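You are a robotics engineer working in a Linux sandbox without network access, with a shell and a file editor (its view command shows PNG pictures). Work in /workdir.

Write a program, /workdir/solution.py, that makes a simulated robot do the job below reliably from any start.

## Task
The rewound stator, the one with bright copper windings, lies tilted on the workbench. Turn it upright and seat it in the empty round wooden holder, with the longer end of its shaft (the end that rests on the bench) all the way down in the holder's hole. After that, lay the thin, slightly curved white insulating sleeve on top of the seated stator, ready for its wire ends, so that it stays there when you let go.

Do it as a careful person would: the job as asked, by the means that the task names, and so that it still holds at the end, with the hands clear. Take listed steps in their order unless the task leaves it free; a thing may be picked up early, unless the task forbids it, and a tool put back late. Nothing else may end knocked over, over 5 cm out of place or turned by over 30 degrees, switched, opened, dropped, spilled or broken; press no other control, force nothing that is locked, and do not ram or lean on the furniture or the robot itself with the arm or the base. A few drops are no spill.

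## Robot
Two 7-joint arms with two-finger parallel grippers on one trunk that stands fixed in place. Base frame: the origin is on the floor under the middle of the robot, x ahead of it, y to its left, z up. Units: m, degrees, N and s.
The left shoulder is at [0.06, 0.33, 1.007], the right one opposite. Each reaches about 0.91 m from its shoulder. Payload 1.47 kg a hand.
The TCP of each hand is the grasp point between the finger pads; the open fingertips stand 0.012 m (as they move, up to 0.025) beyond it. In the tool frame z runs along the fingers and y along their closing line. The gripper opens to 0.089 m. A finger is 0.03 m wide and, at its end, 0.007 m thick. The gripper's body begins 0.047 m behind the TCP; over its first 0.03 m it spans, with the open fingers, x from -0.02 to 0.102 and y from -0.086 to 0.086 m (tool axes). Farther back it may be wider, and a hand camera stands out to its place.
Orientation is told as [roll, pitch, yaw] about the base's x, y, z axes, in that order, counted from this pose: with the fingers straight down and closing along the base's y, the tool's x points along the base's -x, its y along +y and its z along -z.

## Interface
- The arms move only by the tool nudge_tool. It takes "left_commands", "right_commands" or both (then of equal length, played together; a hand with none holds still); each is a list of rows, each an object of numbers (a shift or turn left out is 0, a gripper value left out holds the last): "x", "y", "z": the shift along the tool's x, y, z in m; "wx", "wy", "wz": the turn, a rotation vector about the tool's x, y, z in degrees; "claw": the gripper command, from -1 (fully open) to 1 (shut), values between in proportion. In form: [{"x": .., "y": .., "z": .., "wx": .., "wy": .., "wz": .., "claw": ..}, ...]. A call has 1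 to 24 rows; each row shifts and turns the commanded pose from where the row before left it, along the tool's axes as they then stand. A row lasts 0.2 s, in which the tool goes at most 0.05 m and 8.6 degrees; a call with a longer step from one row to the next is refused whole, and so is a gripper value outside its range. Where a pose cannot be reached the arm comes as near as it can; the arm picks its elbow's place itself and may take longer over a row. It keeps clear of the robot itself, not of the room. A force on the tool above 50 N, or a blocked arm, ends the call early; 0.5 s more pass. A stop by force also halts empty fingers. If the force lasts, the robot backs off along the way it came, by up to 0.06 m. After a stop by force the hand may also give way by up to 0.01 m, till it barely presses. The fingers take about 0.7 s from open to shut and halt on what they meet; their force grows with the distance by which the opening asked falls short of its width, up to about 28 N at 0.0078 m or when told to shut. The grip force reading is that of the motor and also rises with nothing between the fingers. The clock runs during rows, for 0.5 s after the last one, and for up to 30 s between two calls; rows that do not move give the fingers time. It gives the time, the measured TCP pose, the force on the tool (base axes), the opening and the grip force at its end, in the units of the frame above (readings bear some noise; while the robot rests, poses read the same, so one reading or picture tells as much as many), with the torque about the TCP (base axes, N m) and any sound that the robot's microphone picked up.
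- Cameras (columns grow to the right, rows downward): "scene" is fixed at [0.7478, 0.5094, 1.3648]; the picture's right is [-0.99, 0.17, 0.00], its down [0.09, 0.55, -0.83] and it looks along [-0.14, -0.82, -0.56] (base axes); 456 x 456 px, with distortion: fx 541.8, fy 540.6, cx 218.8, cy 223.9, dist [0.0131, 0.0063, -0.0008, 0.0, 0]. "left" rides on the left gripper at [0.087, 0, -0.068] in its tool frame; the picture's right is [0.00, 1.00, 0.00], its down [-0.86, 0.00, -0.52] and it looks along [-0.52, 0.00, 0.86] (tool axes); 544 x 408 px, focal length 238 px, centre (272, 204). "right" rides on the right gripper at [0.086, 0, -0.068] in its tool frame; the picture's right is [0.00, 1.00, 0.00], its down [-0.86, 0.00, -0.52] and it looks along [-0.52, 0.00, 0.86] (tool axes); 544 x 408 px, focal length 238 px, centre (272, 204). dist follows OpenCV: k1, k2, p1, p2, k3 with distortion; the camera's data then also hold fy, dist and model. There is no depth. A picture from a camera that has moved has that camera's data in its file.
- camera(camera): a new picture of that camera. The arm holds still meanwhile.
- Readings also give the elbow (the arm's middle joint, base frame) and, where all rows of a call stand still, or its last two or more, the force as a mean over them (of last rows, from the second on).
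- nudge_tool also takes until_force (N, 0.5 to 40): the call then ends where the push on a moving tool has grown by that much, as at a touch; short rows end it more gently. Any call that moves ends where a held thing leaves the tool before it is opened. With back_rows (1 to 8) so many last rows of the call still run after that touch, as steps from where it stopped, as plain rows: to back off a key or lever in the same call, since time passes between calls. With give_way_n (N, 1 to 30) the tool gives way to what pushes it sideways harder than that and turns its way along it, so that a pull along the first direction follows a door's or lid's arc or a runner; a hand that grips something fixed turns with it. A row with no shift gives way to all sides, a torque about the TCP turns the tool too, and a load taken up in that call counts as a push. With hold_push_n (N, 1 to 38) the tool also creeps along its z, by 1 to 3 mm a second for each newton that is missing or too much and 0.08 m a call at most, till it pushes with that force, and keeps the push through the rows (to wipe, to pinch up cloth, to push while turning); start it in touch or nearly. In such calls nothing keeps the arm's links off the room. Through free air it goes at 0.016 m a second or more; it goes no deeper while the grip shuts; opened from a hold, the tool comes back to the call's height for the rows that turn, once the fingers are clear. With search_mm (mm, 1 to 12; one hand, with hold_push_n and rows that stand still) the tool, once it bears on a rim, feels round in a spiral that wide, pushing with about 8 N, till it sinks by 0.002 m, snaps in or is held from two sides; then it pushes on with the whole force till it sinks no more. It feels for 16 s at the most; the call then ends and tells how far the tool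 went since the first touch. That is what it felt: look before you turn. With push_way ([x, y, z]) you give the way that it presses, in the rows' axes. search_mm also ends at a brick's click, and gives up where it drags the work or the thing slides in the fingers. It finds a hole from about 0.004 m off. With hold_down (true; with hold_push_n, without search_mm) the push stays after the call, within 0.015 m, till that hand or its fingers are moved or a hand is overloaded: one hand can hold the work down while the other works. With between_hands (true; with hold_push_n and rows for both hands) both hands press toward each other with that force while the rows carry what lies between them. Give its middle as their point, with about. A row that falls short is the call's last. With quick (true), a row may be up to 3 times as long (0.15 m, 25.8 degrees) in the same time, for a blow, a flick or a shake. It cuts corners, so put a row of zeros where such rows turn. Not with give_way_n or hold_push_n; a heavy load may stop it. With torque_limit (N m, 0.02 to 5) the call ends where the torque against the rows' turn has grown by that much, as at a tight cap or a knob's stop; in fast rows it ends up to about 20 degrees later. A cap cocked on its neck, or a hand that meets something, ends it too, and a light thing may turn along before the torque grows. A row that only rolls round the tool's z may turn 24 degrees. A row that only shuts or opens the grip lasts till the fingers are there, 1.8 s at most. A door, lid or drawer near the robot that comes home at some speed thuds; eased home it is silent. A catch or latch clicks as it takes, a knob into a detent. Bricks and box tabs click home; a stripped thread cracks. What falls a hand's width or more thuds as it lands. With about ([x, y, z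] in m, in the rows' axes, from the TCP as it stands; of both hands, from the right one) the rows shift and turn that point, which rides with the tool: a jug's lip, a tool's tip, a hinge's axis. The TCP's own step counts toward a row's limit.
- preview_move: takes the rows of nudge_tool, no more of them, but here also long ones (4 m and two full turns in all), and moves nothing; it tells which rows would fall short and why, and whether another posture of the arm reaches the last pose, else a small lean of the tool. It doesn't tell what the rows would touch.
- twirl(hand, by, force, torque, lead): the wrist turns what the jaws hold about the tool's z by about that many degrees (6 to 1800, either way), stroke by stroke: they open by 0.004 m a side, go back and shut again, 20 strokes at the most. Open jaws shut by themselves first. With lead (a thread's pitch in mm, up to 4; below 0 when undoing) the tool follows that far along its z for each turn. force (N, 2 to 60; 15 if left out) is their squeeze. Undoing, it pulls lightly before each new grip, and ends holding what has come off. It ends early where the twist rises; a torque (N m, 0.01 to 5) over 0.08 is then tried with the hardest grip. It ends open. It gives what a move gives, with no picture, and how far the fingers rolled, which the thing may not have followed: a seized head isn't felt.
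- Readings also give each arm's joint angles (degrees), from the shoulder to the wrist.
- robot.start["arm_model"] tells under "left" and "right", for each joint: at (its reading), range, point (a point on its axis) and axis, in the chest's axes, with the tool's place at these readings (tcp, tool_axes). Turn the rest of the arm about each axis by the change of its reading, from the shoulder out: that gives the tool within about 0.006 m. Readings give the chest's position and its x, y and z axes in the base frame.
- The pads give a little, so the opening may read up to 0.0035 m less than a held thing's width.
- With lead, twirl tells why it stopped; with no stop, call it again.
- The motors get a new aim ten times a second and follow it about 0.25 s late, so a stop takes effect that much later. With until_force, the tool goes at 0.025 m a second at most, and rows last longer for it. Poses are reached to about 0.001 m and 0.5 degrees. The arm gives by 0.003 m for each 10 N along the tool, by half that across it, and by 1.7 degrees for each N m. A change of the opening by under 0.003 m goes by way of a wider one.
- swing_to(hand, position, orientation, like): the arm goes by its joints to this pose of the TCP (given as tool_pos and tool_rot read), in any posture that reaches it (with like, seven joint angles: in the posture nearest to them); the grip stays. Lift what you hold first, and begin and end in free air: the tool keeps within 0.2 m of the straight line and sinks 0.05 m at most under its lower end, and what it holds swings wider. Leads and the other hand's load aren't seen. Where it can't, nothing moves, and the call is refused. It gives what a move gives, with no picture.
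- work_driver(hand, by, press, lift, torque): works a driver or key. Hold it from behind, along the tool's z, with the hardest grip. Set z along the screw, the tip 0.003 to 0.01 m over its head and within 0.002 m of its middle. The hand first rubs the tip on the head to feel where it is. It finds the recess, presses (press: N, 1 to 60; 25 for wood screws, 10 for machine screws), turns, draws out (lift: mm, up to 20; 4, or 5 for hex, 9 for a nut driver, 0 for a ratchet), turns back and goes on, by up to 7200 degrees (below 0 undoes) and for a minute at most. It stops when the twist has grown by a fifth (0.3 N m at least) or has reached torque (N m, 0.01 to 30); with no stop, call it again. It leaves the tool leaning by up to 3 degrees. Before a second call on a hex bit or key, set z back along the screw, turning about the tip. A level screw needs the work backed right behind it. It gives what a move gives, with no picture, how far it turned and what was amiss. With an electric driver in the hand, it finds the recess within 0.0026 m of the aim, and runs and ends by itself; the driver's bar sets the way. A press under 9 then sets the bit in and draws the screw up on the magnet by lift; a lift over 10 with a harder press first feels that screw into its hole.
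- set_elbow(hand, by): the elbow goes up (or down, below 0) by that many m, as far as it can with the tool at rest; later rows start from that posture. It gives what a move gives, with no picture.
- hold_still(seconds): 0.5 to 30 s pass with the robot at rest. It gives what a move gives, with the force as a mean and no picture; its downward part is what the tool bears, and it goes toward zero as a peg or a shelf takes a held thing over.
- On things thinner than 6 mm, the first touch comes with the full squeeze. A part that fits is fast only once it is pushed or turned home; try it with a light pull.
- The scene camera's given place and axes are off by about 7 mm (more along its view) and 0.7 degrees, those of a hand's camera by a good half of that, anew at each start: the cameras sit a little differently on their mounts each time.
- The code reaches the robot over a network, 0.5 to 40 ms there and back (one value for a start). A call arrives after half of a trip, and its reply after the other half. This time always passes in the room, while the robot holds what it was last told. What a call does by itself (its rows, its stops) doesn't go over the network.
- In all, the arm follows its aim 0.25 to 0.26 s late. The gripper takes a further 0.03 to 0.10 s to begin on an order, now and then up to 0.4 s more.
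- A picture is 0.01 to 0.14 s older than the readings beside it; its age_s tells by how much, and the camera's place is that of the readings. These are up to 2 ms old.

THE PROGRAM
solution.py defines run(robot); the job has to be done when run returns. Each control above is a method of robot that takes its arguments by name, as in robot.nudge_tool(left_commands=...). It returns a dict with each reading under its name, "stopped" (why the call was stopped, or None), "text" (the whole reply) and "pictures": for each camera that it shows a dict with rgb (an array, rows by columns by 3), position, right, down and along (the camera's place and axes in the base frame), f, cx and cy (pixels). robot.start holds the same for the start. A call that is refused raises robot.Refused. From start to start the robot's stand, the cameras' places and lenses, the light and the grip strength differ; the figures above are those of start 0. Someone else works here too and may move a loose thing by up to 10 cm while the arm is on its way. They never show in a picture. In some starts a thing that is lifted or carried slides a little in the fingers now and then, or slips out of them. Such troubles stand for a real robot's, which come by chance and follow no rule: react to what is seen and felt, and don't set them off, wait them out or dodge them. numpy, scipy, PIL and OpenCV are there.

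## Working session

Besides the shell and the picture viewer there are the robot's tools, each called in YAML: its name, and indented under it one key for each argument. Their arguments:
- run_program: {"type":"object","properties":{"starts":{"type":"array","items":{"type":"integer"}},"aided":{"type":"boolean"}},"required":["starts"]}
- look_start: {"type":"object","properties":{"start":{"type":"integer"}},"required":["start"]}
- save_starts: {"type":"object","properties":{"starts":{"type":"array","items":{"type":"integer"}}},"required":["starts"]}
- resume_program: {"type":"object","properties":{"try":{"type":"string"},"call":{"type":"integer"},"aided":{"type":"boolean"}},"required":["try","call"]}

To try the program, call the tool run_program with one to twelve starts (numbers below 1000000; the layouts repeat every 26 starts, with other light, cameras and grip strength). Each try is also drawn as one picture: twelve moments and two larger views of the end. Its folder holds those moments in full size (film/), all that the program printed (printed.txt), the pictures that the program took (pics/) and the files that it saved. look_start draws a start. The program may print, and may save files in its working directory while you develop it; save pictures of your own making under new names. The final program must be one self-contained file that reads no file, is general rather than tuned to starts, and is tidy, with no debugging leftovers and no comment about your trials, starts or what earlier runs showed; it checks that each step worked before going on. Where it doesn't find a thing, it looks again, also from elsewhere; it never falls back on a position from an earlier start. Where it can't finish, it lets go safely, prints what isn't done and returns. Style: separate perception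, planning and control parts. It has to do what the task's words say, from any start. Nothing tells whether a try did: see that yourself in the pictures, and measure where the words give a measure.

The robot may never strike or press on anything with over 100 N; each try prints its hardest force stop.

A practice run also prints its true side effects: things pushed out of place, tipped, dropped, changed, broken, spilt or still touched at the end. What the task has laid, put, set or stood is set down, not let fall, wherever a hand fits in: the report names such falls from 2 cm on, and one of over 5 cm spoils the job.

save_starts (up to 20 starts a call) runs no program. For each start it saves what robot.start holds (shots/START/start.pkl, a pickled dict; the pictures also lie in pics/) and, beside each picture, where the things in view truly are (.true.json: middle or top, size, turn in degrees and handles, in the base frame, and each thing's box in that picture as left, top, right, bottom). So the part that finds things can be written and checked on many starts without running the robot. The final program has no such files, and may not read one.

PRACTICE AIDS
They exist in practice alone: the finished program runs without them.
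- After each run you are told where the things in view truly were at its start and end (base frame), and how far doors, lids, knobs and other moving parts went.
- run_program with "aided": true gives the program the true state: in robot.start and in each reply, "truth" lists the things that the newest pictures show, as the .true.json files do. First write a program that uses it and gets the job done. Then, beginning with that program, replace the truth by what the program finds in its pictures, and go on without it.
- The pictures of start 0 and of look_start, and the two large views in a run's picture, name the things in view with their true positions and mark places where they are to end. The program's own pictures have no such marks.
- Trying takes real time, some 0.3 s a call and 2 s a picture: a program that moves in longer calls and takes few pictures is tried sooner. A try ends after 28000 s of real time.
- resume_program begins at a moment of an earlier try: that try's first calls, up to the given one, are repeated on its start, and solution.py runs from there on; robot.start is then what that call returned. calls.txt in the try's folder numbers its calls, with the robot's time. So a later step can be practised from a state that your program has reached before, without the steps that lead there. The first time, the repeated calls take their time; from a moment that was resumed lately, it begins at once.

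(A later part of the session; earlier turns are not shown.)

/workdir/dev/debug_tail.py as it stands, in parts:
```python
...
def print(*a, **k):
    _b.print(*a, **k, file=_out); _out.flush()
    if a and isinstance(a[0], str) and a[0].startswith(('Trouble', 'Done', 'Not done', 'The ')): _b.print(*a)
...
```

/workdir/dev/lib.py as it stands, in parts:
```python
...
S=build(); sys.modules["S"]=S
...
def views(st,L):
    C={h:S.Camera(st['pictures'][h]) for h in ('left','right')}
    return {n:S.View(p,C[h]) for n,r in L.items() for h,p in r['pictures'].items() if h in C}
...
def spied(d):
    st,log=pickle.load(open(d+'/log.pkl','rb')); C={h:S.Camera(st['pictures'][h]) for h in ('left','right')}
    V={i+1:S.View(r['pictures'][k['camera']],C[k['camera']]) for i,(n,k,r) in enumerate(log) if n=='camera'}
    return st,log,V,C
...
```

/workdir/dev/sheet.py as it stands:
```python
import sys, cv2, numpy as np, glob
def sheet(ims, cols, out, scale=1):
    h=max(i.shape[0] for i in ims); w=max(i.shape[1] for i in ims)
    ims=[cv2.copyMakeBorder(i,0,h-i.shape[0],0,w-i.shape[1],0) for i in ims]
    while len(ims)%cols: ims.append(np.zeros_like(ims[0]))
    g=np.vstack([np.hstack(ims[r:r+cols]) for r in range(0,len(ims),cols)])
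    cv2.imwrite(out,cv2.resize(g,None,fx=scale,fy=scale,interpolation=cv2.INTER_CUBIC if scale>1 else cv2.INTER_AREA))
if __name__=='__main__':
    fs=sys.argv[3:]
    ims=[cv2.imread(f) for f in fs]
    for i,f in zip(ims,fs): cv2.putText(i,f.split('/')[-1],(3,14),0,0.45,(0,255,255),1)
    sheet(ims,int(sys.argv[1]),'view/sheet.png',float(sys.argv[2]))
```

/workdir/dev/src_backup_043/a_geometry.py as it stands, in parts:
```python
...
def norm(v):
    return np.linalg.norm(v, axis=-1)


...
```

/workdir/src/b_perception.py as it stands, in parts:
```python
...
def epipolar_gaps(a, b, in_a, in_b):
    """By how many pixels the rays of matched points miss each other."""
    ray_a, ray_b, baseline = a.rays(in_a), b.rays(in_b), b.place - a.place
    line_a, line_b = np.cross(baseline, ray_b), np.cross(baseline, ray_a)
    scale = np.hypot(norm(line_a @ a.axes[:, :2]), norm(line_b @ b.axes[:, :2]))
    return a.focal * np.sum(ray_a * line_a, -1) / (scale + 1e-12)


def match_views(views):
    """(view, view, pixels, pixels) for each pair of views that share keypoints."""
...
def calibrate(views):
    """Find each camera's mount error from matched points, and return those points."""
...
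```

run_program:
  starts: [120,121,122,123,124,125,126,127]

```text
start 120: the program ran to its end; ended at 232 s after 123 calls; force stops 0; side effects: none; picture: runs/046_start120/film.png
truly, at the start (base frame, m): rewound stator middle [0.768, -0.234, 0.799], turned 98.0 degrees; right stator holder hole top [0.775, -0.11, 0.766], turned -90.0 degrees; curved glass sleeve middle [0.739, -0.001, 0.762]; green screwdriver middle [0.789, -0.378, 0.768], turned 43.0 degrees; combination pliers middle [0.788, -0.425, 0.768], turned -98.0 degrees; wooden stator holder middle [0.775, -0.11, 0.785], turned -90.0 degrees; combination pliers handle middle [0.801, -0.451, 0.768], turned to -0.0 degrees (shut -1.0, open 28.0); slot paper middle [0.762, 0.151, 0.76], turned -2.0 degrees; paper press lever middle [0.806, 0.15, 0.813], turned to -0.0 degrees (shut 0.0, open 31.0); red screwdriver middle [0.872, -0.398, 0.773], turned 55.0 degrees; taped mixer shell middle [0.78, 0.301, 0.805], turned -90.0 degrees; black test probe middle [0.871, -0.332, 0.764], turned 137.0 degrees; fan stand spindle middle [0.927, -0.229, 0.844], turned to -0.0 degrees (shut 0.0, open 360.0)
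truly, at the end (base frame, m): rewound stator middle [0.774, -0.11, 0.827], turned 116.0 degrees; right stator holder hole top [0.775, -0.11, 0.766], turned -90.0 degrees; curved glass sleeve middle [0.772, -0.136, 0.856]; taped mixer shell middle [0.78, 0.301, 0.805], turned -90.0 degrees; green screwdriver middle [0.789, -0.378, 0.768], turned 43.0 degrees; combination pliers middle [0.788, -0.425, 0.768], turned -98.0 degrees; combination pliers handle middle [0.801, -0.451, 0.768], turned to -0.0 degrees (shut -1.0, open 28.0)
truly, parts that move: combination pliers handle turns from -1 (shut) to 28 (open) degrees: -0 at the start, -0 to -0 on the way, -0 at the end; paper press lever turns from 0 (shut) to 31 (open) degrees: -0 at the start, -0 to -0 on the way, -0 at the end; fan stand spindle turns from 0 (shut) to 360 (open) degrees: -0 at the start, -0 to -0 on the way, -0 at the end; red wire stripper handle turns from 10 (shut) to -14 (open) degrees: 0 at the start, 0 to 0 on the way, 0 at the end; grey motor shaft turns from 0 (shut) to 360 (open) degrees: 0.1 at the start, 0.1 to 0.1 on the way, 0.1 at the end; speed switch stem turns from 0 (shut) to 135 (open) degrees: 0 at the start, 0 to 0 on the way, 0 at the end
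Done: the stator is seated and the sleeve lies on top of it.

start 121: the program ran to its end; ended at 236 s after 123 calls; force stops 0; side effects: none; picture: runs/046_start121/film.png
truly, at the start (base frame, m): rewound stator middle [0.718, -0.234, 0.799], turned 98.0 degrees; right stator holder hole top [0.725, -0.11, 0.766], turned -90.0 degrees; curved glass sleeve middle [0.689, -0.001, 0.762]
truly, at the end (base frame, m): rewound stator middle [0.726, -0.111, 0.827], turned 116.0 degrees; right stator holder hole top [0.725, -0.11, 0.766], turned -90.0 degrees; curved glass sleeve middle [0.732, -0.132, 0.855]; green screwdriver middle [0.739, -0.378, 0.768], turned 43.0 degrees; combination pliers middle [0.738, -0.425, 0.768], turned -98.0 degrees; combination pliers handle middle [0.751, -0.451, 0.768], turned to -0.0 degrees (shut -1.0, open 28.0); paper press lever middle [0.756, 0.15, 0.813], turned to -0.0 degrees (shut 0.0, open 31.0); red screwdriver middle [0.822, -0.398, 0.773], turned 55.0 degrees; red wire stripper middle [0.759, 0.22, 0.765], turned -142.0 degrees; slot paper middle [0.712, 0.151, 0.76], turned -2.0 degrees
truly, parts that move: combination pliers handle turns from -1 (shut) to 28 (open) degrees: -0 at the start, -0 to -0 on the way, -0 at the end; paper press lever turns from 0 (shut) to 31 (open) degrees: -0 at the start, -0 to -0 on the way, -0 at the end; red wire stripper handle turns from 10 (shut) to -14 (open) degrees: 0 at the start, 0 to 0 on the way, 0 at the end; grey motor shaft turns from 0 (shut) to 360 (open) degrees: 0.1 at the start, 0.1 to 0.1 on the way, 0.1 at the end; fan stand spindle turns from 0 (shut) to 360 (open) degrees: -0 at the start, -0 to -0 on the way, -0 at the end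; speed switch stem turns from 0 (shut) to 135 (open) degrees: 0 at the start, 0 to 0 on the way, 0 at the end
Done: the stator is seated and the sleeve lies on top of it.

start 122: the program ran to its end; ended at 244 s after 129 calls; force stops 0; side effects: none; picture: runs/046_start122/film.png
truly, at the start (base frame, m): rewound stator middle [0.768, -0.284, 0.799], turned 98.0 degrees; right stator holder hole top [0.775, -0.16, 0.766], turned -90.0 degrees; curved glass sleeve middle [0.739, -0.051, 0.762]; slot paper middle [0.762, 0.101, 0.76], turned -2.0 degrees; paper press lever middle [0.806, 0.1, 0.813], turned to -0.0 degrees (shut 0.0, open 31.0); taped mixer shell middle [0.78, 0.251, 0.805], turned -90.0 degrees
truly, at the end (base frame, m): rewound stator middle [0.775, -0.159, 0.827], turned 111.0 degrees; right stator holder hole top [0.775, -0.16, 0.766], turned -90.0 degrees; curved glass sleeve middle [0.772, -0.191, 0.855]; taped mixer shell middle [0.78, 0.251, 0.805], turned -90.0 degrees; green screwdriver middle [0.789, -0.428, 0.768], turned 43.0 degrees; combination pliers middle [0.788, -0.475, 0.768], turned -98.0 degrees
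truly, parts that move: paper press lever turns from 0 (shut) to 31 (open) degrees: -0 at the start, -0 to -0 on the way, -0 at the end; red wire stripper handle turns from 10 (shut) to -14 (open) degrees: 0 at the start, 0 to 0 on the way, 0 at the end; grey motor shaft turns from 0 (shut) to 360 (open) degrees: 0.1 at the start, 0.1 to 0.1 on the way, 0.1 at the end; cream motor shaft turns from 0 (shut) to 360 (open) degrees: -0 at the start, -0 to -0 on the way, -0 at the end; fan stand spindle turns from 0 (shut) to 360 (open) degrees: -0 at the start, -0 to -0 on the way, -0 at the end; green long-nose pliers handle turns from 2 (shut) to -22 (open) degrees: -0 at the start, -0 to -0 on the way, -0 at the end; combination pliers handle turns from -1 (shut) to 28 (open) degrees: -0 at the start, -0 to -0 on the way, -0 at the end; speed switch stem turns from 0 (shut) to 135 (open) degrees: 0 at the start, 0 to 0 on the way, 0 at the end
Done: the stator is seated and the sleeve lies on top of it.

start 123: the program ran to its end; ended at 237 s after 125 calls; force stops 0; side effects: none; picture: runs/046_start123/film.png
truly, at the start (base frame, m): rewound stator middle [0.768, -0.234, 0.799], turned 98.0 degrees; right stator holder hole top [0.775, -0.11, 0.766], turned -90.0 degrees; curved glass sleeve middle [0.739, -0.001, 0.762]; paper press lever middle [0.806, 0.15, 0.813], turned to -0.0 degrees (shut 0.0, open 31.0); slot paper middle [0.762, 0.151, 0.76], turned -2.0 degrees; slot paper middle [0.791, 0.058, 0.76], turned -122.0 degrees; slot paper middle [0.822, 0.094, 0.76], turned -102.0 degrees; taped mixer shell middle [0.78, 0.301, 0.805], turned -90.0 degrees; wooden stator holder middle [0.775, -0.11, 0.785], turned -90.0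 degrees; slot paper press middle [0.841, 0.157, 0.793], turned -90.0 degrees; slot paper middle [0.826, 0.089, 0.761], turned -102.0 degrees
truly, at the end (base frame, m): rewound stator middle [0.775, -0.11, 0.827], turned 114.0 degrees; right stator holder hole top [0.775, -0.11, 0.766], turned -90.0 degrees; curved glass sleeve middle [0.777, -0.135, 0.855]; taped mixer shell middle [0.78, 0.301, 0.805], turned -90.0 degrees; green screwdriver middle [0.789, -0.378, 0.768], turned 43.0 degrees; combination pliers middle [0.788, -0.425, 0.768], turned -98.0 degrees; combination pliers handle middle [0.801, -0.451, 0.768], turned to -0.0 degrees (shut -1.0, open 28.0)
truly, parts that move: paper press lever turns from 0 (shut) to 31 (open) degrees: -0 at the start, -0 to -0 on the way, -0 at the end; combination pliers handle turns from -1 (shut) to 28 (open) degrees: -0 at the start, -0 to -0 on the way, -0 at the end; red wire stripper handle turns from 10 (shut) to -14 (open) degrees: 0 at the start, 0 to 0 on the way, 0 at the end; grey motor shaft turns from 0 (shut) to 360 (open) degrees: 0.1 at the start, 0.1 to 0.1 on the way, 0.1 at the end; fan stand spindle turns from 0 (shut) to 360 (open) degrees: -0 at the start, -0 to -0 on the way, -0 at the end; speed switch stem turns from 0 (shut) to 135 (open) degrees: 0 at the start, 0 to 0 on the way, 0 at the end; green long-nose pliers handle turns from 2 (shut) to -22 (open) degrees: -0 at the start, -0 to -0 on the way, -0 at the end
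Done: the stator is seated and the sleeve lies on top of it.

start 124: the program ran to its end; ended at 297 s after 185 calls; force stops 0; side effects: none; picture: runs/046_start124/film.png
truly, at the start (base frame, m): rewound stator middle [0.718, -0.234, 0.799], turned 98.0 degrees; right stator holder hole top [0.725, -0.11, 0.766], turned -90.0 degrees; curved glass sleeve middle [0.689, -0.001, 0.762]; paper press lever middle [0.756, 0.15, 0.813], turned to -0.0 degrees (shut 0.0, open 31.0); slot paper middle [0.712, 0.151, 0.76], turned -2.0 degrees; slot paper middle [0.741, 0.058, 0.76], turned -122.0 degrees; rusty screw middle [0.756, 0.116, 0.762], turned -30.0 degrees; taped mixer shell middle [0.73, 0.301, 0.805], turned -90.0 degrees; slot paper press middle [0.791, 0.157, 0.793], turned -90.0 degrees; slot paper middle [0.772, 0.094, 0.76], turned -102.0 degrees; slot paper middle [0.776, 0.089, 0.761], turned -102.0 degrees; red wire stripper middle [0.759, 0.22, 0.765], turned -142.0 degrees; wooden stator holder middle [0.725, -0.11, 0.785], turned -90.0 degrees; red wire stripper handle middle [0.78, 0.209, 0.764], turned to 0.0 degrees (shut 10.0, open -14.0); steel screw middle [0.784, -0.026, 0.762], turned 154.0 degrees; small rubber foot middle [0.791, -0.021, 0.764], turned -90.0 degrees
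truly, at the end (base frame, m): rewound stator middle [0.725, -0.109, 0.827], turned 118.0 degrees; right stator holder hole top [0.725, -0.11, 0.766], turned -90.0 degrees; curved glass sleeve middle [0.738, -0.134, 0.855]; taped mixer shell middle [0.73, 0.301, 0.805], turned -90.0 degrees; green screwdriver middle [0.739, -0.378, 0.768], turned 43.0 degrees; combination pliers middle [0.738, -0.425, 0.768], turned -98.0 degrees; combination pliers handle middle [0.751, -0.451, 0.768], turned to -0.0 degrees (shut -1.0, open 28.0); paper press lever middle [0.756, 0.15, 0.813], turned to -0.0 degrees (shut 0.0, open 31.0); red screwdriver middle [0.822, -0.398, 0.773], turned 55.0 degrees; red wire stripper middle [0.759, 0.22, 0.765], turned -142.0 degrees; slot paper middle [0.712, 0.151, 0.76], turned -2.0 degrees
truly, parts that move: paper press lever turns from 0 (shut) to 31 (open) degrees: -0 at the start, -0 to -0 on the way, -0 at the end; red wire stripper handle turns from 10 (shut) to -14 (open) degrees: 0 at the start, 0 to 0 on the way, 0 at the end; combination pliers handle turns from -1 (shut) to 28 (open) degrees: -0 at the start, -0 to -0 on the way, -0 at the end; grey motor shaft turns from 0 (shut) to 360 (open) degrees: 0.1 at the start, 0.1 to 0.1 on the way, 0.1 at the end; fan stand spindle turns from 0 (shut) to 360 (open) degrees: -0 at the start, -0 to -0 on the way, -0 at the end; speed switch stem turns from 0 (shut) to 135 (open) degrees: 0 at the start, 0 to 0 on the way, 0 at the end
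Done: the stator is seated and the sleeve lies on top of it.

start 125: the program ran to its end; ended at 254 s after 142 calls; force stops 0; side effects: none; picture: runs/046_start125/film.png
truly, at the start (base frame, m): rewound stator middle [0.718, -0.234, 0.799], turned 98.0 degrees; right stator holder hole top [0.725, -0.11, 0.766], turned -90.0 degrees; curved glass sleeve middle [0.689, 0.0, 0.762]
truly, at the end (base frame, m): rewound stator middle [0.724, -0.109, 0.827], turned 116.0 degrees; right stator holder hole top [0.725, -0.11, 0.766], turned -90.0 degrees; curved glass sleeve middle [0.735, -0.132, 0.855]; taped mixer shell middle [0.73, 0.301, 0.805], turned -90.0 degrees; green screwdriver middle [0.739, -0.378, 0.768], turned 43.0 degrees; right stator wire end middle [0.692, -0.096, 0.859]; combination pliers middle [0.738, -0.425, 0.768], turned -98.0 degrees; combination pliers handle middle [0.751, -0.45, 0.768], turned to -0.0 degrees (shut -1.0, open 28.0); paper press lever middle [0.756, 0.15, 0.813], turned to -0.0 degrees (shut 0.0, open 31.0); red screwdriver middle [0.823, -0.398, 0.773], turned 55.0 degrees; red wire stripper middle [0.759, 0.22, 0.765], turned -142.0 degrees; slot paper middle [0.712, 0.151, 0.76], turned -2.0 degrees
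truly, parts that move: combination pliers handle turns from -1 (shut) to 28 (open) degrees: -0 at the start, -0 to -0 on the way, -0 at the end; paper press lever turns from 0 (shut) to 31 (open) degrees: -0 at the start, -0 to -0 on the way, -0 at the end; grey motor shaft turns from 0 (shut) to 360 (open) degrees: 0.1 at the start, 0.1 to 0.1 on the way, 0.1 at the end; red wire stripper handle turns from 10 (shut) to -14 (open) degrees: 0 at the start, 0 to 0 on the way, 0 at the end; green long-nose pliers handle turns from 2 (shut) to -22 (open) degrees: -0 at the start, -0 to -0 on the way, -0 at the end; fan stand spindle turns from 0 (shut) to 360 (open) degrees: -0 at the start, -0 to -0 on the way, -0 at the end; speed switch stem turns from 0 (shut) to 135 (open) degrees: 0 at the start, 0 to 0 on the way, 0 at the end
Done: the stator is seated and the sleeve lies on top of it.

start 126: the program ran to its end; ended at 254 s after 141 calls; force stops 0; side effects: none; picture: runs/046_start126/film.png
truly, at the start (base frame, m): rewound stator middle [0.718, -0.234, 0.799], turned 98.0 degrees; right stator holder hole top [0.725, -0.11, 0.766], turned -90.0 degrees; curved glass sleeve middle [0.689, -0.001, 0.762]; paper press lever middle [0.756, 0.15, 0.813], turned to -0.0 degrees (shut 0.0, open 31.0); slot paper middle [0.712, 0.151, 0.76], turned -2.0 degrees; taped mixer shell middle [0.73, 0.301, 0.805], turned -90.0 degrees; slot paper middle [0.741, 0.058, 0.76], turned -122.0 degrees; slot paper press middle [0.791, 0.157, 0.793], turned -90.0 degrees; slot paper middle [0.772, 0.094, 0.76], turned -102.0 degrees; red wire stripper middle [0.759, 0.22, 0.765], turned -142.0 degrees; slot paper middle [0.776, 0.089, 0.761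], turned -102.0 degrees; red wire stripper handle middle [0.78, 0.209, 0.764], turned to 0.0 degrees (shut 10.0, open -14.0)
truly, at the end (base frame, m): rewound stator middle [0.725, -0.11, 0.827], turned 114.0 degrees; right stator holder hole top [0.725, -0.11, 0.766], turned -90.0 degrees; curved glass sleeve middle [0.731, -0.14, 0.855]; green screwdriver middle [0.739, -0.378, 0.768], turned 43.0 degrees; combination pliers middle [0.738, -0.425, 0.768], turned -98.0 degrees; combination pliers handle middle [0.751, -0.451, 0.768], turned to -0.0 degrees (shut -1.0, open 28.0); paper press lever middle [0.756, 0.15, 0.813], turned to -0.0 degrees (shut 0.0, open 31.0); red screwdriver middle [0.822, -0.398, 0.773], turned 55.0 degrees; slot paper middle [0.712, 0.151, 0.76], turned -2.0 degrees
truly, parts that move: paper press lever turns from 0 (shut) to 31 (open) degrees: -0 at the start, -0 to -0 on the way, -0 at the end; red wire stripper handle turns from 10 (shut) to -14 (open) degrees: 0 at the start, 0 to 0 on the way, 0 at the end; combination pliers handle turns from -1 (shut) to 28 (open) degrees: -0 at the start, -0 to -0 on the way, -0 at the end; grey motor shaft turns from 0 (shut) to 360 (open) degrees: 0.1 at the start, 0.1 to 0.1 on the way, 0.1 at the end; fan stand spindle turns from 0 (shut) to 360 (open) degrees: -0 at the start, -0 to -0 on the way, -0 at the end; speed switch stem turns from 0 (shut) to 135 (open) degrees: 0 at the start, 0 to 0 on the way, 0 at the end
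Done: the stator is seated and the sleeve lies on top of it.

start 127: the program ran to its end; ended at 253 s after 135 calls; force stops 0; side effects: none; picture: runs/046_start127/film.png
truly, at the start (base frame, m): rewound stator middle [0.718, -0.234, 0.799], turned 98.0 degrees; right stator holder hole top [0.725, -0.11, 0.766], turned -90.0 degrees; curved glass sleeve middle [0.689, -0.001, 0.762]; paper press lever middle [0.756, 0.15, 0.813], turned to -0.0 degrees (shut 0.0, open 31.0); slot paper middle [0.712, 0.151, 0.76], turned -2.0 degrees; slot paper middle [0.741, 0.058, 0.76], turned -122.0 degrees; rusty screw middle [0.756, 0.116, 0.762], turned -30.0 degrees; taped mixer shell middle [0.73, 0.301, 0.805], turned -90.0 degrees; slot paper press middle [0.791, 0.157, 0.793], turned -90.0 degrees; slot paper middle [0.772, 0.094, 0.76], turned -102.0 degrees; slot paper middle [0.776, 0.089, 0.761], turned -102.0 degrees; red wire stripper middle [0.759, 0.22, 0.765], turned -142.0 degrees; wooden stator holder middle [0.725, -0.11, 0.785], turned -90.0 degrees; red wire stripper handle middle [0.78, 0.209, 0.764], turned to 0.0 degrees (shut 10.0, open -14.0); steel screw middle [0.784, -0.026, 0.762], turned 154.0 degrees; small rubber foot middle [0.791, -0.021, 0.764], turned -90.0 degrees
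truly, at the end (base frame, m): rewound stator middle [0.725, -0.109, 0.827], turned 134.0 degrees; right stator holder hole top [0.725, -0.11, 0.766], turned -90.0 degrees; curved glass sleeve middle [0.713, -0.082, 0.855]; taped mixer shell middle [0.73, 0.301, 0.805], turned -90.0 degrees; green screwdriver middle [0.739, -0.378, 0.768], turned 43.0 degrees; combination pliers middle [0.738, -0.425, 0.768], turned -98.0 degrees; combination pliers handle middle [0.751, -0.451, 0.768], turned to -0.0 degrees (shut -1.0, open 28.0); paper press lever middle [0.756, 0.15, 0.813], turned to -0.0 degrees (shut 0.0, open 31.0); red wire stripper middle [0.759, 0.22, 0.765], turned -142.0 degrees; red screwdriver middle [0.822, -0.398, 0.773], turned 55.0 degrees; slot paper middle [0.712, 0.151, 0.76], turned -2.0 degrees
truly, parts that move: paper press lever turns from 0 (shut) to 31 (open) degrees: -0 at the start, -0 to -0 on the way, -0 at the end; red wire stripper handle turns from 10 (shut) to -14 (open) degrees: 0 at the start, 0 to 0 on the way, 0 at the end; grey motor shaft turns from 0 (shut) to 360 (open) degrees: 0.1 at the start, 0.1 to 0.1 on the way, 0.1 at the end; combination pliers handle turns from -1 (shut) to 28 (open) degrees: -0 at the start, -0 to -0 on the way, -0 at the end; fan stand spindle turns from 0 (shut) to 360 (open) degrees: -0 at the start, -0 to -0 on the way, -0 at the end; speed switch stem turns from 0 (shut) to 135 (open) degrees: 0 at the start, 0 to 0 on the way, 0 at the end
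Done: the stator is seated and the sleeve lies on top of it.
```

```bash
cd /workdir; sort -n /tmp/mem.txt | tail -1; for s in 124 125 126 127; do echo == $s; grep -E 'held|peck|bottom|offset|watch' runs/046_start$s/out.txt | sed 's/# [0-9]* camera left //' | cut -c1-170; done
```

```text
2509
== 124
holderfit 0.71 offset [2.3, -1.5, 0.0]
holderfit 0.71 watch [726.7, -111.7, 759.8] [0.0, 0.0, 0.0]
held 0.47 0.44 hold [-116.1, 0.0, 42.5] [957.9, 0.0, -287.0] tip [-23.0, -121.9, 8.1] axis [251.5, -226.6, 941.0]
holderfit 0.67 watch [726.7, -111.7, 759.8] [-0.1, 0.4, 0.0]
held 0.49 0.48 hold [-121.8, -0.0, 49.5] [943.7, -0.0, -330.7] tip [2.5, 4.0, 59.8] axis [184.8, -251.1, 950.2]
holderfit 0.63 watch [726.7, -111.7, 759.8] [0.1, 0.6, 0.0]
held 0.5 0.41 hold [-120.3, -0.0, 49.3] [943.1, -0.0, -332.5] tip [-0.2, 0.8, 57.3] axis [-0.2, -8.4, 1000.0]
holderfit 0.63 watch [726.7, -111.7, 759.8] [0.1, 0.6, 0.0]
held 0.5 0.41 hold [-120.3, -0.0, 49.7] [942.3, 0.0, -334.8] tip [0.2, -0.7, 55.8] axis [-1.9, 5.6, 1000.0]
peck failed [0.0, 0.0] -0.001
holderfit 0.62 watch [726.7, -111.7, 759.8] [0.0, 0.5, 0.0]
held 0.52 0.43 hold [-120.1, -0.0, 49.7] [943.4, 0.0, -331.6] tip [0.4, -0.9, 54.4] axis [1.1, 7.0, 1000.0]
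holderfit 0.62 watch [726.7, -111.7, 759.8] [0.1, 0.5, 0.0]
held 0.51 0.41 hold [-117.9, -0.0, 48.7] [944.3, -0.0, -329.1] tip [-0.5, 1.2, 58.5] axis [-1.3, 1.9, 1000.0]
peck failed [0.0, 1.2] 0.0014
holderfit 0.62 watch [726.7, -111.7, 759.8] [0.0, 0.5, 0.0]
held 0.52 0.43 hold [-120.2, -0.0, 50.1] [940.0, 0.0, -341.1] tip [0.7, 0.6, 54.1] axis [-12.7, -3.6, 999.9]
holderfit 0.62 watch [726.7, -111.7, 759.8] [0.1, 0.6, 0.0]
held 0.52 0.41 hold [-120.4, 0.0, 50.2] [941.2, -0.0, -337.7] tip [-0.5, -0.2, 54.9] axis [5.4, -0.6, 1000.0]
holderfit 0.63 watch [726.7, -111.7, 759.8] [0.1, 0.6, 0.0]
held 0.5 0.4 hold [-119.9, -0.0, 50.3] [941.1, 0.0, -338.1] tip [1.5, -0.9, 56.6] axis [-3.1, -0.2, 1000.0]
holderfit 0.63 watch [726.7, -111.7, 759.8] [0.1, 0.6, 0.0]
held 0.5 0.42 hold [-120.5, 0.0, 50.1] [941.4, -0.0, -337.2] tip [0.2, -1.3, 56.6] axis [-0.7, 1.0, 1000.0]
peck failed [0.0, -1.2] -0.0015
holderfit 0.62 watch [726.7, -111.7, 759.8] [0.1, 0.6, 0.0]
held 0.52 0.4 hold [-117.2, 0.0, 49.4] [941.4, -0.0, -337.2] tip [0.5, -1.8, 56.8] axis [-0.6, 1.0, 1000.0]
holderfit 0.62 watch [726.7, -111.7, 759.8] [0.1, 0.6, 0.0]
held 0.51 0.44 hold [-117.7, 0.0, 49.6] [942.7, -0.0, -333.5] tip [0.2, 0.8, 55.8] axis [3.1, 2.2, 1000.0]
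holderfit 0.63 watch [726.7, -111.7, 759.8] [0.0, 0.5, 0.0]
held 0.52 0.44 hold [-117.2, 0.0, 49.4] [941.3, -0.0, -337.7] tip [-0.8, -0.7, 56.6] axis [-1.1, 0.8, 1000.0]
holderfit 0.63 watch [726.7, -111.7, 759.8] [0.0, 0.6, 0.0]
held 0.53 0.45 hold [-117.5, 0.0, 49.7] [941.8, 0.0, -336.1] tip [0.2, -0.1, 56.4] axis [2.2, 1.8, 1000.0]
peck failed [0.0, 0.0] 0.0014
holderfit 0.62 watch [726.7, -111.7, 759.8] [0.1, 0.6, 0.0]
held 0.51 0.44 hold [-117.7, -0.0, 49.1] [942.8, 0.0, -333.2] tip [-0.0, 0.3, 57.2] axis [1.8, -2.3, 1000.0]
holderfit 0.61 watch [726.7, -111.7, 759.8] [-0.1, 0.5, 0.0]
held 0.51 0.42 hold [-120.0, 0.0, 50.2] [941.2, 0.0, -337.8] tip [0.7, 1.1, 53.8] axis [0.6, -3.0, 1000.0]
peck failed [1.3, 0.0] -0.0008
holderfit 0.61 watch [726.7, -111.7, 759.8] [0.0, 0.5, 0.0]
held 0.48 0.4 hold [-120.4, 0.0, 49.7] [943.3, -0.0, -332.0] tip [0.7, 0.7, 54.2] axis [4.6, -1.0, 1000.0]
holderfit 0.63 watch [726.7, -111.7, 759.8] [0.1, 0.6, 0.0]
held 0.51 0.41 hold [-117.9, -0.0, 48.7] [944.3, 0.0, -329.1] tip [-2.1, -0.4, 58.5] axis [7.3, 0.3, 1000.0]
holderfit 0.63 watch [726.7, -111.7, 759.8] [0.0, 0.6, 0.0]
held 0.52 0.43 hold [-120.6, 0.0, 49.5] [943.7, 0.0, -330.9] tip [-0.1, -1.3, 53.3] axis [-6.8, 4.9, 1000.0]
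holderfit 0.63 watch [726.7, -111.7, 759.8] [-0.2, 0.5, 0.0]
held 0.52 0.44 hold [-118.0, -0.0, 49.3] [943.6, 0.0, -331.2] tip [-1.4, -0.2, 58.1] axis [1.4, -0.6, 1000.0]
peck failed [-1.3, 0.0] 0.0013
holderfit 0.63 watch [726.7, -111.7, 759.8] [0.1, 0.6, 0.0]
held 0.52 0.42 hold [-117.5, -0.0, 49.1] [942.8, 0.0, -333.3] tip [-1.1, -1.2, 57.1] axis [-0.6, -1.6, 1000.0]
holderfit 0.61 watch [726.7, -111.7, 759.8] [0.0, 0.5, 0.0]
held 0.54 0.43 hold [-117.5, -0.0, 49.2] [942.0, -0.0, -335.7] tip [-0.4, 2.9, 56.0] axis [-1.5, -1.4, 1000.0]
holderfit 0.6 watch [726.7, -111.7, 759.8] [-0.1, 0.5, 0.0]
held 0.53 0.44 hold [-117.6, -0.0, 49.3] [943.0, 0.0, -332.9] tip [-1.1, 2.1, 56.0] axis [2.9, 0.1, 1000.0]
bottom True 0.0016
== 125
holderfit 0.69 offset [-0.4, 0.4, 0.0]
holderfit 0.69 watch [724.2, -108.9, 760.7] [0.4, -0.6, 0.0]
held 0.46 0.46 hold [-117.3, -0.0, 41.0] [962.3, -0.0, -272.2] tip [-24.0, -124.1, 7.1] axis [253.9, -214.1, 943.2]
holderfit 0.66 watch [724.2, -108.9, 760.7] [0.1, 0.1, 0.0]
held 0.46 0.42 hold [-116.0, 0.0, 40.7] [963.3, -0.0, -268.3] tip [-0.4, -1.6, 69.5] axis [234.1, -231.7, 944.2]
holderfit 0.61 watch [724.2, -108.9, 760.7] [0.2, 0.3, 0.0]
held 0.53 0.4 hold [-113.3, -0.0, 41.0] [961.7, 0.0, -274.0] tip [1.9, 1.5, 59.5] axis [-7.8, -3.9, 1000.0]
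holderfit 0.6 watch [724.2, -108.9, 760.7] [0.2, 0.2, 0.0]
held 0.53 0.39 hold [-115.8, 0.0, 41.6] [961.6, -0.0, -274.5] tip [-0.0, 1.0, 51.9] axis [3.5, -4.7, 1000.0]
holderfit 0.61 watch [724.2, -108.9, 760.7] [0.2, 0.1, 0.0]
held 0.55 0.41 hold [-113.3, -0.0, 40.9] [961.3, 0.0, -275.5] tip [0.2, 0.1, 59.5] axis [-3.0, -1.5, 1000.0]
peck failed [0.0, 0.0] 0.0008
holderfit 0.61 watch [724.2, -108.9, 760.7] [0.1, 0.1, 0.0]
held 0.55 0.4 hold [-113.5, -0.0, 40.7] [961.9, 0.0, -273.2] tip [0.3, 1.1, 56.1] axis [-0.9, -0.4, 1000.0]
holderfit 0.6 watch [724.2, -108.9, 760.7] [0.2, 0.3, 0.0]
held 0.56 0.4 hold [-113.2, 0.0, 40.5] [962.3, -0.0, -272.1] tip [-1.2, 0.2, 56.5] axis [5.2, 9.2, 999.9]
holderfit 0.59 watch [724.2, -108.9, 760.7] [0.2, 0.3, 0.0]
held 0.52 0.38 hold [-113.6, 0.0, 40.7] [961.8, 0.0, -273.6] tip [-0.3, 1.8, 56.1] axis [-7.1, -4.5, 1000.0]
holderfit 0.6 watch [724.2, -108.9, 760.7] [0.2, 0.2, 0.0]
held 0.55 0.42 hold [-113.4, -0.0, 40.7] [961.9, 0.0, -273.5] tip [-0.6, 0.7, 56.7] axis [1.1, 2.7, 1000.0]
bottom True 0.0008
== 126
holderfit 0.7 offset [-1.0, 1.1, 0.0]
holderfit 0.71 watch [724.6, -108.6, 760.1] [0.0, 0.0, 0.0]
held 0.5 0.49 hold [-120.8, -0.0, 47.9] [957.4, -0.0, -288.7] tip [-20.2, -119.9, 2.1] axis [250.3, -230.3, 940.4]
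holderfit 0.65 watch [724.6, -108.6, 760.1] [0.6, -0.3, 0.0]
held 0.47 0.4 hold [-115.4, -0.0, 46.0] [958.3, 0.0, -285.8] tip [-0.1, -0.8, 72.4] axis [225.5, -232.8, 946.0]
holderfit 0.61 watch [724.6, -108.6, 760.1] [0.7, -0.1, 0.0]
held 0.54 0.41 hold [-118.6, 0.0, 48.5] [953.7, -0.0, -300.9] tip [1.4, 0.3, 52.7] axis [-14.2, -7.1, 999.9]
holderfit 0.62 watch [725.3, -108.6, 760.1] [0.0, 0.0, 0.0]
held 0.52 0.41 hold [-116.1, 0.0, 47.3] [956.6, -0.0, -291.3] tip [-1.5, -0.4, 58.6] axis [9.7, 6.6, 999.9]
holderfit 0.6 watch [725.3, -108.6, 760.1] [-0.1, -0.2, 0.0]
held 0.52 0.39 hold [-116.0, -0.0, 47.8] [955.2, 0.0, -296.0] tip [0.5, 0.5, 56.0] axis [-1.6, -1.4, 1000.0]
peck failed [0.0, 0.0] 0.0007
holderfit 0.61 watch [725.3, -108.6, 760.1] [-0.2, -0.2, 0.0]
held 0.52 0.41 hold [-116.2, 0.0, 47.8] [954.1, 0.0, -299.5] tip [1.4, 0.6, 57.0] axis [-9.1, -6.2, 999.9]
holderfit 0.6 watch [725.3, -108.6, 760.1] [-0.2, -0.2, 0.0]
held 0.55 0.43 hold [-118.6, -0.0, 48.3] [953.4, -0.0, -301.6] tip [-0.7, 0.8, 53.0] axis [-4.5, 3.0, 1000.0]
peck failed [0.0, 1.2] -0.0018
holderfit 0.61 watch [725.3, -108.6, 760.1] [-0.2, -0.1, 0.0]
held 0.55 0.42 hold [-118.7, -0.0, 47.6] [956.2, 0.0, -292.6] tip [-0.7, 0.3, 53.7] axis [3.7, 7.6, 1000.0]
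holderfit 0.62 watch [725.3, -108.6, 760.1] [-0.1, -0.2, 0.0]
held 0.51 0.39 hold [-116.2, 0.0, 47.2] [957.6, -0.0, -288.0] tip [-0.2, -1.4, 58.9] axis [9.7, 2.5, 999.9]
bottom True 0.001
== 127
holderfit 0.71 offset [-1.4, -5.4, 0.0]
holderfit 0.7 watch [724.2, -112.7, 760.6] [0.1, -0.0, 0.0]
held 0.47 0.47 hold [-117.4, -0.0, 38.3] [942.7, 0.0, -333.6] tip [-28.0, -125.8, 8.0] axis [199.4, -239.6, 950.2]
holderfit 0.67 watch [724.2, -112.7, 760.6] [0.3, -0.2, 0.0]
held 0.46 0.43 hold [-110.6, 0.0, 47.2] [937.0, -0.0, -349.3] tip [10.9, 4.4, 71.0] axis [214.5, -244.4, 945.7]
holderfit 0.62 watch [724.2, -112.7, 760.6] [0.3, 0.0, 0.0]
held 0.52 0.44 hold [-113.5, -0.0, 48.9] [936.6, -0.0, -350.4] tip [-0.1, 0.4, 53.3] axis [1.6, 4.2, 1000.0]
peck failed [0.0, 0.0] -0.0013
holderfit 0.64 watch [724.2, -112.7, 760.6] [0.3, -0.2, 0.0]
held 0.52 0.43 hold [-113.6, 0.0, 48.5] [938.4, -0.0, -345.7] tip [-0.1, -0.9, 54.2] axis [2.7, 5.4, 1000.0]
holderfit 0.63 watch [724.2, -112.7, 760.6] [0.3, -0.0, 0.0]
held 0.52 0.43 hold [-113.4, -0.0, 48.7] [938.3, 0.0, -346.0] tip [-0.2, 1.3, 56.3] axis [4.1, -2.1, 1000.0]
bottom True -0.0012
```

```bash
cd /workdir; cat > dev/t42.py <<'E'
import re,glob,numpy as np
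rows=[]
for d in sorted(glob.glob('runs/0[2-4]*_start*')):
    try: t=open(d+'/out.txt').read()
    except: continue
    m=re.search(r'holder (\[[^]]*\]) level',t); o=re.search(r'offset (\[[^]]*\])',t)
    if not m or not o: continue
    h=np.array(eval(m.group(1))); T=min(([775,-160,760],[775,-110,760],[725,-110,760]),key=lambda x:np.linalg.norm(h-x))
    e=h-T; a=np.arctan2(T[1]+330,T[0]-60)+np.radians(8)
    rows.append((d[5:],T[0],T[1],e[0]*np.cos(a)+e[1]*np.sin(a),-e[0]*np.sin(a)+e[1]*np.cos(a),e[2],*eval(o.group(1))[:2],t.count('peck failed'),t.count('bottom True')))
seen=set()
for r in rows:
    k=r[0].split('_')[1]
    if k in seen: continue
    seen.add(k); print('%-14s %d %d  across %5.1f closing %5.1f z %5.1f  off %5.1f %5.1f pecks %d bottom %d'%r)
E
python3 dev/t42.py
```

```text
020_start0     775 -160  across  -0.0 closing   0.8 z  -0.3  off  -0.9   1.4 pecks 0 bottom 1
020_start1     775 -110  across  -0.3 closing  -0.4 z  -0.8  off  -0.2  -0.5 pecks 0 bottom 1
021_start2     725 -110  across  -0.4 closing  -0.1 z  -0.4  off   1.8  -2.1 pecks 0 bottom 1
031_start3     775 -160  across   0.1 closing   0.1 z  -0.2  off   0.8   0.4 pecks 0 bottom 1
031_start4     775 -110  across   0.1 closing   0.7 z   0.1  off   0.1  -0.5 pecks 0 bottom 0
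031_start5     725 -110  across   0.3 closing  -0.7 z  -0.9  off  -0.3   2.4 pecks 0 bottom 1
037_start6     775 -160  across  -0.1 closing  -0.7 z   0.1  off   0.5  -1.6 pecks 0 bottom 1
037_start7     775 -110  across   0.1 closing  -0.0 z  -0.7  off   0.5   0.7 pecks 0 bottom 1
037_start8     725 -110  across  -0.4 closing  -0.5 z  -0.4  off  -0.2  -0.1 pecks 0 bottom 1
038_start9     775 -160  across  -0.4 closing  -0.5 z  -0.1  off  -1.0  -0.1 pecks 0 bottom 0
043_start108   775 -110  across  -0.6 closing  -1.6 z  -0.1  off   1.6  -2.9 pecks 1 bottom 1
043_start109   725 -110  across   0.4 closing   0.4 z   0.2  off   1.6   1.1 pecks 0 bottom 1
043_start110   775 -160  across  -0.3 closing   0.3 z  -0.3  off  -0.7   0.8 pecks 0 bottom 1
043_start111   775 -110  across  -0.3 closing   0.6 z  -0.2  off  -0.3  -0.1 pecks 2 bottom 1
043_start112   725 -110  across   0.5 closing   0.1 z   0.1  off  -0.2   1.8 pecks 0 bottom 1
043_start113   775 -160  across  -0.5 closing   0.4 z  -0.4  off  -0.7  -0.1 pecks 0 bottom 1
043_start114   775 -110  across   0.2 closing  -0.4 z  -0.5  off  -0.2   0.6 pecks 0 bottom 1
043_start115   725 -110  across  -0.0 closing   0.1 z   0.6  off   1.4  -1.9 pecks 0 bottom 0
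043_start116   775 -160  across   0.3 closing  -0.2 z   0.9  off   0.5  -0.5 pecks 0 bottom 1
043_start117   775 -110  across  -0.7 closing  -0.2 z   0.9  off   0.8  -2.5 pecks 0 bottom 1
043_start118   725 -110  across  -0.4 closing  -0.8 z  -0.5  off  -0.0  -1.0 pecks 0 bottom 1
043_start119   775 -160  across  -0.4 closing  -0.8 z  -0.4  off   0.6  -0.9 pecks 0 bottom 1
046_start120   775 -110  across   0.3 closing   0.5 z  -0.1  off  -0.0   0.2 pecks 0 bottom 1
046_start121   725 -110  across  -0.6 closing  -0.6 z  -0.2  off   0.4  -1.9 pecks 0 bottom 1
046_start122   775 -160  across   0.3 closing  -0.4 z  -0.4  off   1.0  -0.2 pecks 0 bottom 1
046_start123   775 -110  across   0.4 closing   0.0 z  -0.1  off   0.5   0.4 pecks 0 bottom 1
046_start124   725 -110  across  -0.1 closing  -1.3 z  -0.2  off   2.3  -1.5 pecks 6 bottom 1
046_start125   725 -110  across  -0.2 closing   1.3 z   0.7  off  -0.4   0.4 pecks 1 bottom 1
046_start126   725 -110  across   0.0 closing   0.8 z   0.1  off  -1.0   1.1 pecks 2 bottom 1
046_start127   725 -110  across  -1.9 closing  -2.1 z   0.6  off  -1.4  -5.4 pecks 1 bottom 1
```

```bash
cd /workdir; head -75 runs/046_start127/out.txt | cut -c1-230 | grep -v -E '^# [0-9]+ [0-9.]+ (nudge|swing)' | head -30; cat > dev/t43.py <<'E'
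from lib import *
S.DEBUG=False
for d in sys.argv[1:]:
    st,log,V,C=spied('runs/'+d); vs=list(V.values()); ks=list(V)
    for n in (5,8,10,11):
        S.calibrate(vs[:n]); pairs=S.match_views(vs[:n])
        gaps=np.concatenate([S.epipolar_gaps(*p) for p in pairs])
        print(d,n,'pairs',len(pairs),'pts',len(gaps),'mad %.2f'%np.median(np.abs(gaps)),'L',C['left'].mount*[1e3,1e3,1e3,1,1,1],'R',C['right'].mount*[1e3,1e3,1e3,1,1,1])
    print([(vs.index(a),vs.index(b),len(p)) for a,b,p,q in pairs])
    print([round(log[k-1][2]['pictures'][log[k-1][1]['camera']].get('age_s',0),2) for k in ks[:11]])
E
OMP_NUM_THREADS=1 python3 dev/t43.py 046_start127 046_start124 046_start123
```

```text
# 5 camera left # 6 10.6 swing l 0 [544, -9, 1015] [22, 0, 11, 128, -38, 9, -7] w 0.089 Fz 0.2 
# 8 camera left # 9 12.9 swing l 0 [519, 361, 1100] [6, -29, -9, 136, -3, 38, -1] w 0.089 Fz -0.1 
# 13 camera right # 14 19.9 swing r 0 [599, -78, 1037] [20, 1, 6, 118, -14, 27, -28] w 0.0888 Fz 0.7 
# 16 camera right # 17 23.2 swing r 0 [544, -211, 1016] [12, -14, 9, 155, 24, -20, -15] w 0.0888 Fz 0.0 
# 19 camera right fits [(0, 40), (0, 38), (56, 64), (90, 42), (137, 46), (32, 37), (56, 60), (58, 58)] way [(56, 82), (121, 65)] # 20 41.2 swing r 0 [536, -263, 950] [76, 66, -76, 159, -3, -86, 62] w 0.0888 Fz 0.3 
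# 22 camera right # 23 45.1 nudge r 3 [536, -262, 952] [76, 65, -76, 159, -3, -85, 62] w 0.0888 Fz 0.6 
# 26 camera right # 27 50.3 nudge r 2 [607, -253, 950] [12, 8, -5, 148, -2, -36, 2] w 0.0888 Fz -0.7 
# 30 camera right fits [(0, 41), (0, 40), (56, 68), (90, 43), (137, 49), (26, 43), (58, 64), (63, 56)] way [(56, 85), (121, 69)] stator [717.1, -236.4, 801.0] 7.7564 55.9 
holder 0.45 holderfit 0.69 # 31 66.7 nudge r 2 [674, -243, 952] [10, 12, -2, 119, 2, 16, -1] w 0.0888 Fz 0.0 
# 34 camera right # 35 70.7 nudge r 2 [611, -148, 950] [20, 12, -2, 143, 0, -35, 1] w 0.0888 Fz 0.0 
# 39 camera right holder 0.52 holderfit 0.73 holder [724.2, -112.7, 760.6] level 0.7607
# 45 camera left holderfit 0.71 offset [-1.4, -5.4, 0.0]
# 48 camera right still 0.73 0.4 # 49 92.8 nudge r 1 [749, -232, 892] [10, 37, -3, 82, 2, 44, -1] w 0.0502 Fz -0.4 
# 55 camera left holderfit 0.7 watch [724.2, -112.7, 760.6] [0.1, -0.0, 0.0]
held 0.47 0.47 hold [-117.4, -0.0, 38.3] [942.7, 0.0, -333.6] tip [-28.0, -125.8, 8.0] axis [199.4, -239.6, 950.2]
# 58 camera left holderfit 0.67 watch [724.2, -112.7, 760.6] [0.3, -0.2, 0.0]
held 0.46 0.43 hold [-110.6, 0.0, 47.2] [937.0, -0.0, -349.3] tip [10.9, 4.4, 71.0] axis [214.5, -244.4, 945.7]
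# 62 camera left holderfit 0.62 watch [724.2, -112.7, 760.6] [0.3, 0.0, 0.0]
held 0.52 0.44 hold [-113.5, -0.0, 48.9] [936.6, -0.0, -350.4] tip [-0.1, 0.4, 53.3] axis [1.6, 4.2, 1000.0]
peck failed [0.0, 0.0] -0.0013
# 66 camera left holderfit 0.64 watch [724.2, -112.7, 760.6] [0.3, -0.2, 0.0]
held 0.52 0.43 hold [-113.6, 0.0, 48.5] [938.4, -0.0, -345.7] tip [-0.1, -0.9, 54.2] axis [2.7, 5.4, 1000.0]
# 69 camera left holderfit 0.63 watch [724.2, -112.7, 760.6] [0.3, -0.0, 0.0]
held 0.52 0.43 hold [-113.4, -0.0, 48.7] [938.3, 0.0, -346.0] tip [-0.2, 1.3, 56.3] axis [4.1, -2.1, 1000.0]
bottom True -0.0012
046_start127 5 pairs 10 pts 661 mad 0.34 L [ 0.03 -0.98  5.52 -0.28  0.07  0.44] R [ 0.71  4.83 -0.31  0.33  0.05  0.83]
046_start127 8 pairs 28 pts 1812 mad 0.40 L [-0.64 -0.03  7.13 -0.27  0.19  0.03] R [0.11 3.2  0.46 0.29 0.17 0.39]
046_start127 10 pairs 45 pts 3452 mad 0.37 L [ 0.3  -0.35  7.83 -0.27  0.11  0.08] R [0.12 3.87 1.97 0.34 0.11 0.45]
046_start127 11 pairs 55 pts 3702 mad 0.39 L [-0.75  2.88  8.82  0.04  0.15 -0.12] R [-0.47  3.64  1.65  0.39  0.14  0.35]
[(0, 1, 37), (0, 2, 40), (0, 3, 55), (0, 4, 24), (0, 5, 10), (0, 6, 20), (0, 7, 19), (0, 8, 48), (0, 9, 43), (0, 10, 16), (1, 2, 37), (1, 3, 97), (1, 4, 90), (1, 5, 22), (1, 6, 41), (1, 7, 11), (1, 8, 98), (1, 9, 17), (1, 10, 15), (2, 3, 62), (2, 4, 102), (2, 5, 34), (2, 6, 96), (2, 7, 95), (2, 8, 92), (2, 9, 85), (2, 10, 15), (3, 4, 119), (3, 5, 17), (3, 6, 66), (3, 7, 20), (3, 8, 108), (3, 9, 67), (3, 10, 52), (4, 5, 99), (4, 6, 303), (4, 7, 45), (4, 8, 346), (4, 9, 50), (4, 10, 20), (5, 6, 133), (5, 7, 24), (5, 8, 67), (5, 9, 13), (5, 10, 14), (6, 7, 93), (6, 8, 249), (6, 9, 56), (6, 10, 17), (7, 8, 71), (7, 9, 139), (7, 10, 44), (8, 9, 90), (8, 10, 13), (9, 10, 46)]
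[0.11, 0.11, 0.12, 0.1, 0.12, 0.12, 0.11, 0.12, 0.1, 0.1, 0.12]
046_start124 5 pairs 10 pts 702 mad 0.42 L [ 0.19 -0.61  3.    0.14  0.04  0.38] R [-0.24  0.32  1.34 -0.07 -0.38 -0.15]
046_start124 8 pairs 27 pts 1997 mad 0.41 L [-0.29 -0.96  1.93  0.1   0.05  0.38] R [ 0.56 -0.26  0.19 -0.11 -0.43 -0.15]
046_start124 10 pairs 44 pts 3745 mad 0.38 L [-0.28 -0.89  1.58  0.11  0.03  0.4 ] R [ 0.19  0.07 -0.17 -0.08 -0.4  -0.11]
046_start124 11 pairs 54 pts 3972 mad 0.39 L [ 0.44 -0.8   1.54  0.13  0.01  0.49] R [ 0.19  0.49  0.21 -0.07 -0.41 -0.09]
[(0, 1, 55), (0, 2, 38), (0, 3, 62), (0, 4, 44), (0, 6, 32), (0, 7, 27), (0, 8, 37), (0, 9, 48), (0, 10, 26), (1, 2, 28), (1, 3, 101), (1, 4, 89), (1, 5, 34), (1, 6, 47), (1, 7, 14), (1, 8, 83), (1, 9, 29), (1, 10, 18), (2, 3, 55), (2, 4, 121), (2, 5, 29), (2, 6, 98), (2, 7, 116), (2, 8, 92), (2, 9, 101), (2, 10, 17), (3, 4, 110), (3, 5, 33), (3, 6, 73), (3, 7, 32), (3, 8, 114), (3, 9, 46), (3, 10, 42), (4, 5, 117), (4, 6, 342), (4, 7, 46), (4, 8, 377), (4, 9, 50), (4, 10, 22), (5, 6, 127), (5, 7, 23), (5, 8, 71), (5, 9, 13), (5, 10, 14), (6, 7, 105), (6, 8, 271), (6, 9, 60), (6, 10, 19), (7, 8, 92), (7, 9, 159), (7, 10, 28), (8, 9, 105), (8, 10, 14), (9, 10, 26)]
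[0.04, 0.05, 0.04, 0.03, 0.03, 0.05, 0.02, 0.03, 0.04, 0.04, 0.05]
046_start123 5 pairs 10 pts 497 mad 0.29 L [ 2.98 -4.44 -1.95 -0.06 -0.18 -0.1 ] R [-1.51  0.08 -8.34 -0.21 -0.11  0.02]
046_start123 8 pairs 27 pts 1263 mad 0.34 L [ 3.11 -3.86 -1.9  -0.02 -0.19 -0.09] R [-1.81  0.2  -8.25 -0.21 -0.09  0.01]
046_start123 10 pairs 43 pts 2320 mad 0.30 L [ 3.05 -3.43 -1.42  0.03 -0.18 -0.06] R [-2.52  0.44 -8.06 -0.2  -0.04  0.04]
046_start123 11 pairs 50 pts 2451 mad 0.30 L [ 3.45 -3.7  -1.34  0.01 -0.21 -0.04] R [-2.46  0.59 -7.9  -0.19 -0.05  0.05]
[(0, 1, 32), (0, 2, 40), (0, 3, 32), (0, 4, 39), (0, 5, 11), (0, 6, 28), (0, 7, 19), (0, 8, 32), (0, 9, 31), (0, 10, 12), (1, 2, 21), (1, 3, 79), (1, 4, 78), (1, 5, 17), (1, 6, 35), (1, 8, 53), (1, 9, 18), (2, 3, 48), (2, 4, 83), (2, 5, 20), (2, 6, 78), (2, 7, 78), (2, 8, 66), (2, 9, 59), (3, 4, 46), (3, 5, 16), (3, 6, 34), (3, 7, 14), (3, 8, 76), (3, 9, 25), (3, 10, 15), (4, 5, 66), (4, 6, 145), (4, 7, 28), (4, 8, 184), (4, 9, 25), (5, 6, 82), (5, 7, 21), (5, 8, 38), (5, 10, 10), (6, 7, 74), (6, 8, 183), (6, 9, 41), (6, 10, 16), (7, 8, 62), (7, 9, 94), (7, 10, 30), (8, 9, 70), (8, 10, 18), (9, 10, 29)]
[0.03, 0.02, 0.03, 0.04, 0.05, 0.02, 0.04, 0.03, 0.02, 0.02, 0.04]
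```

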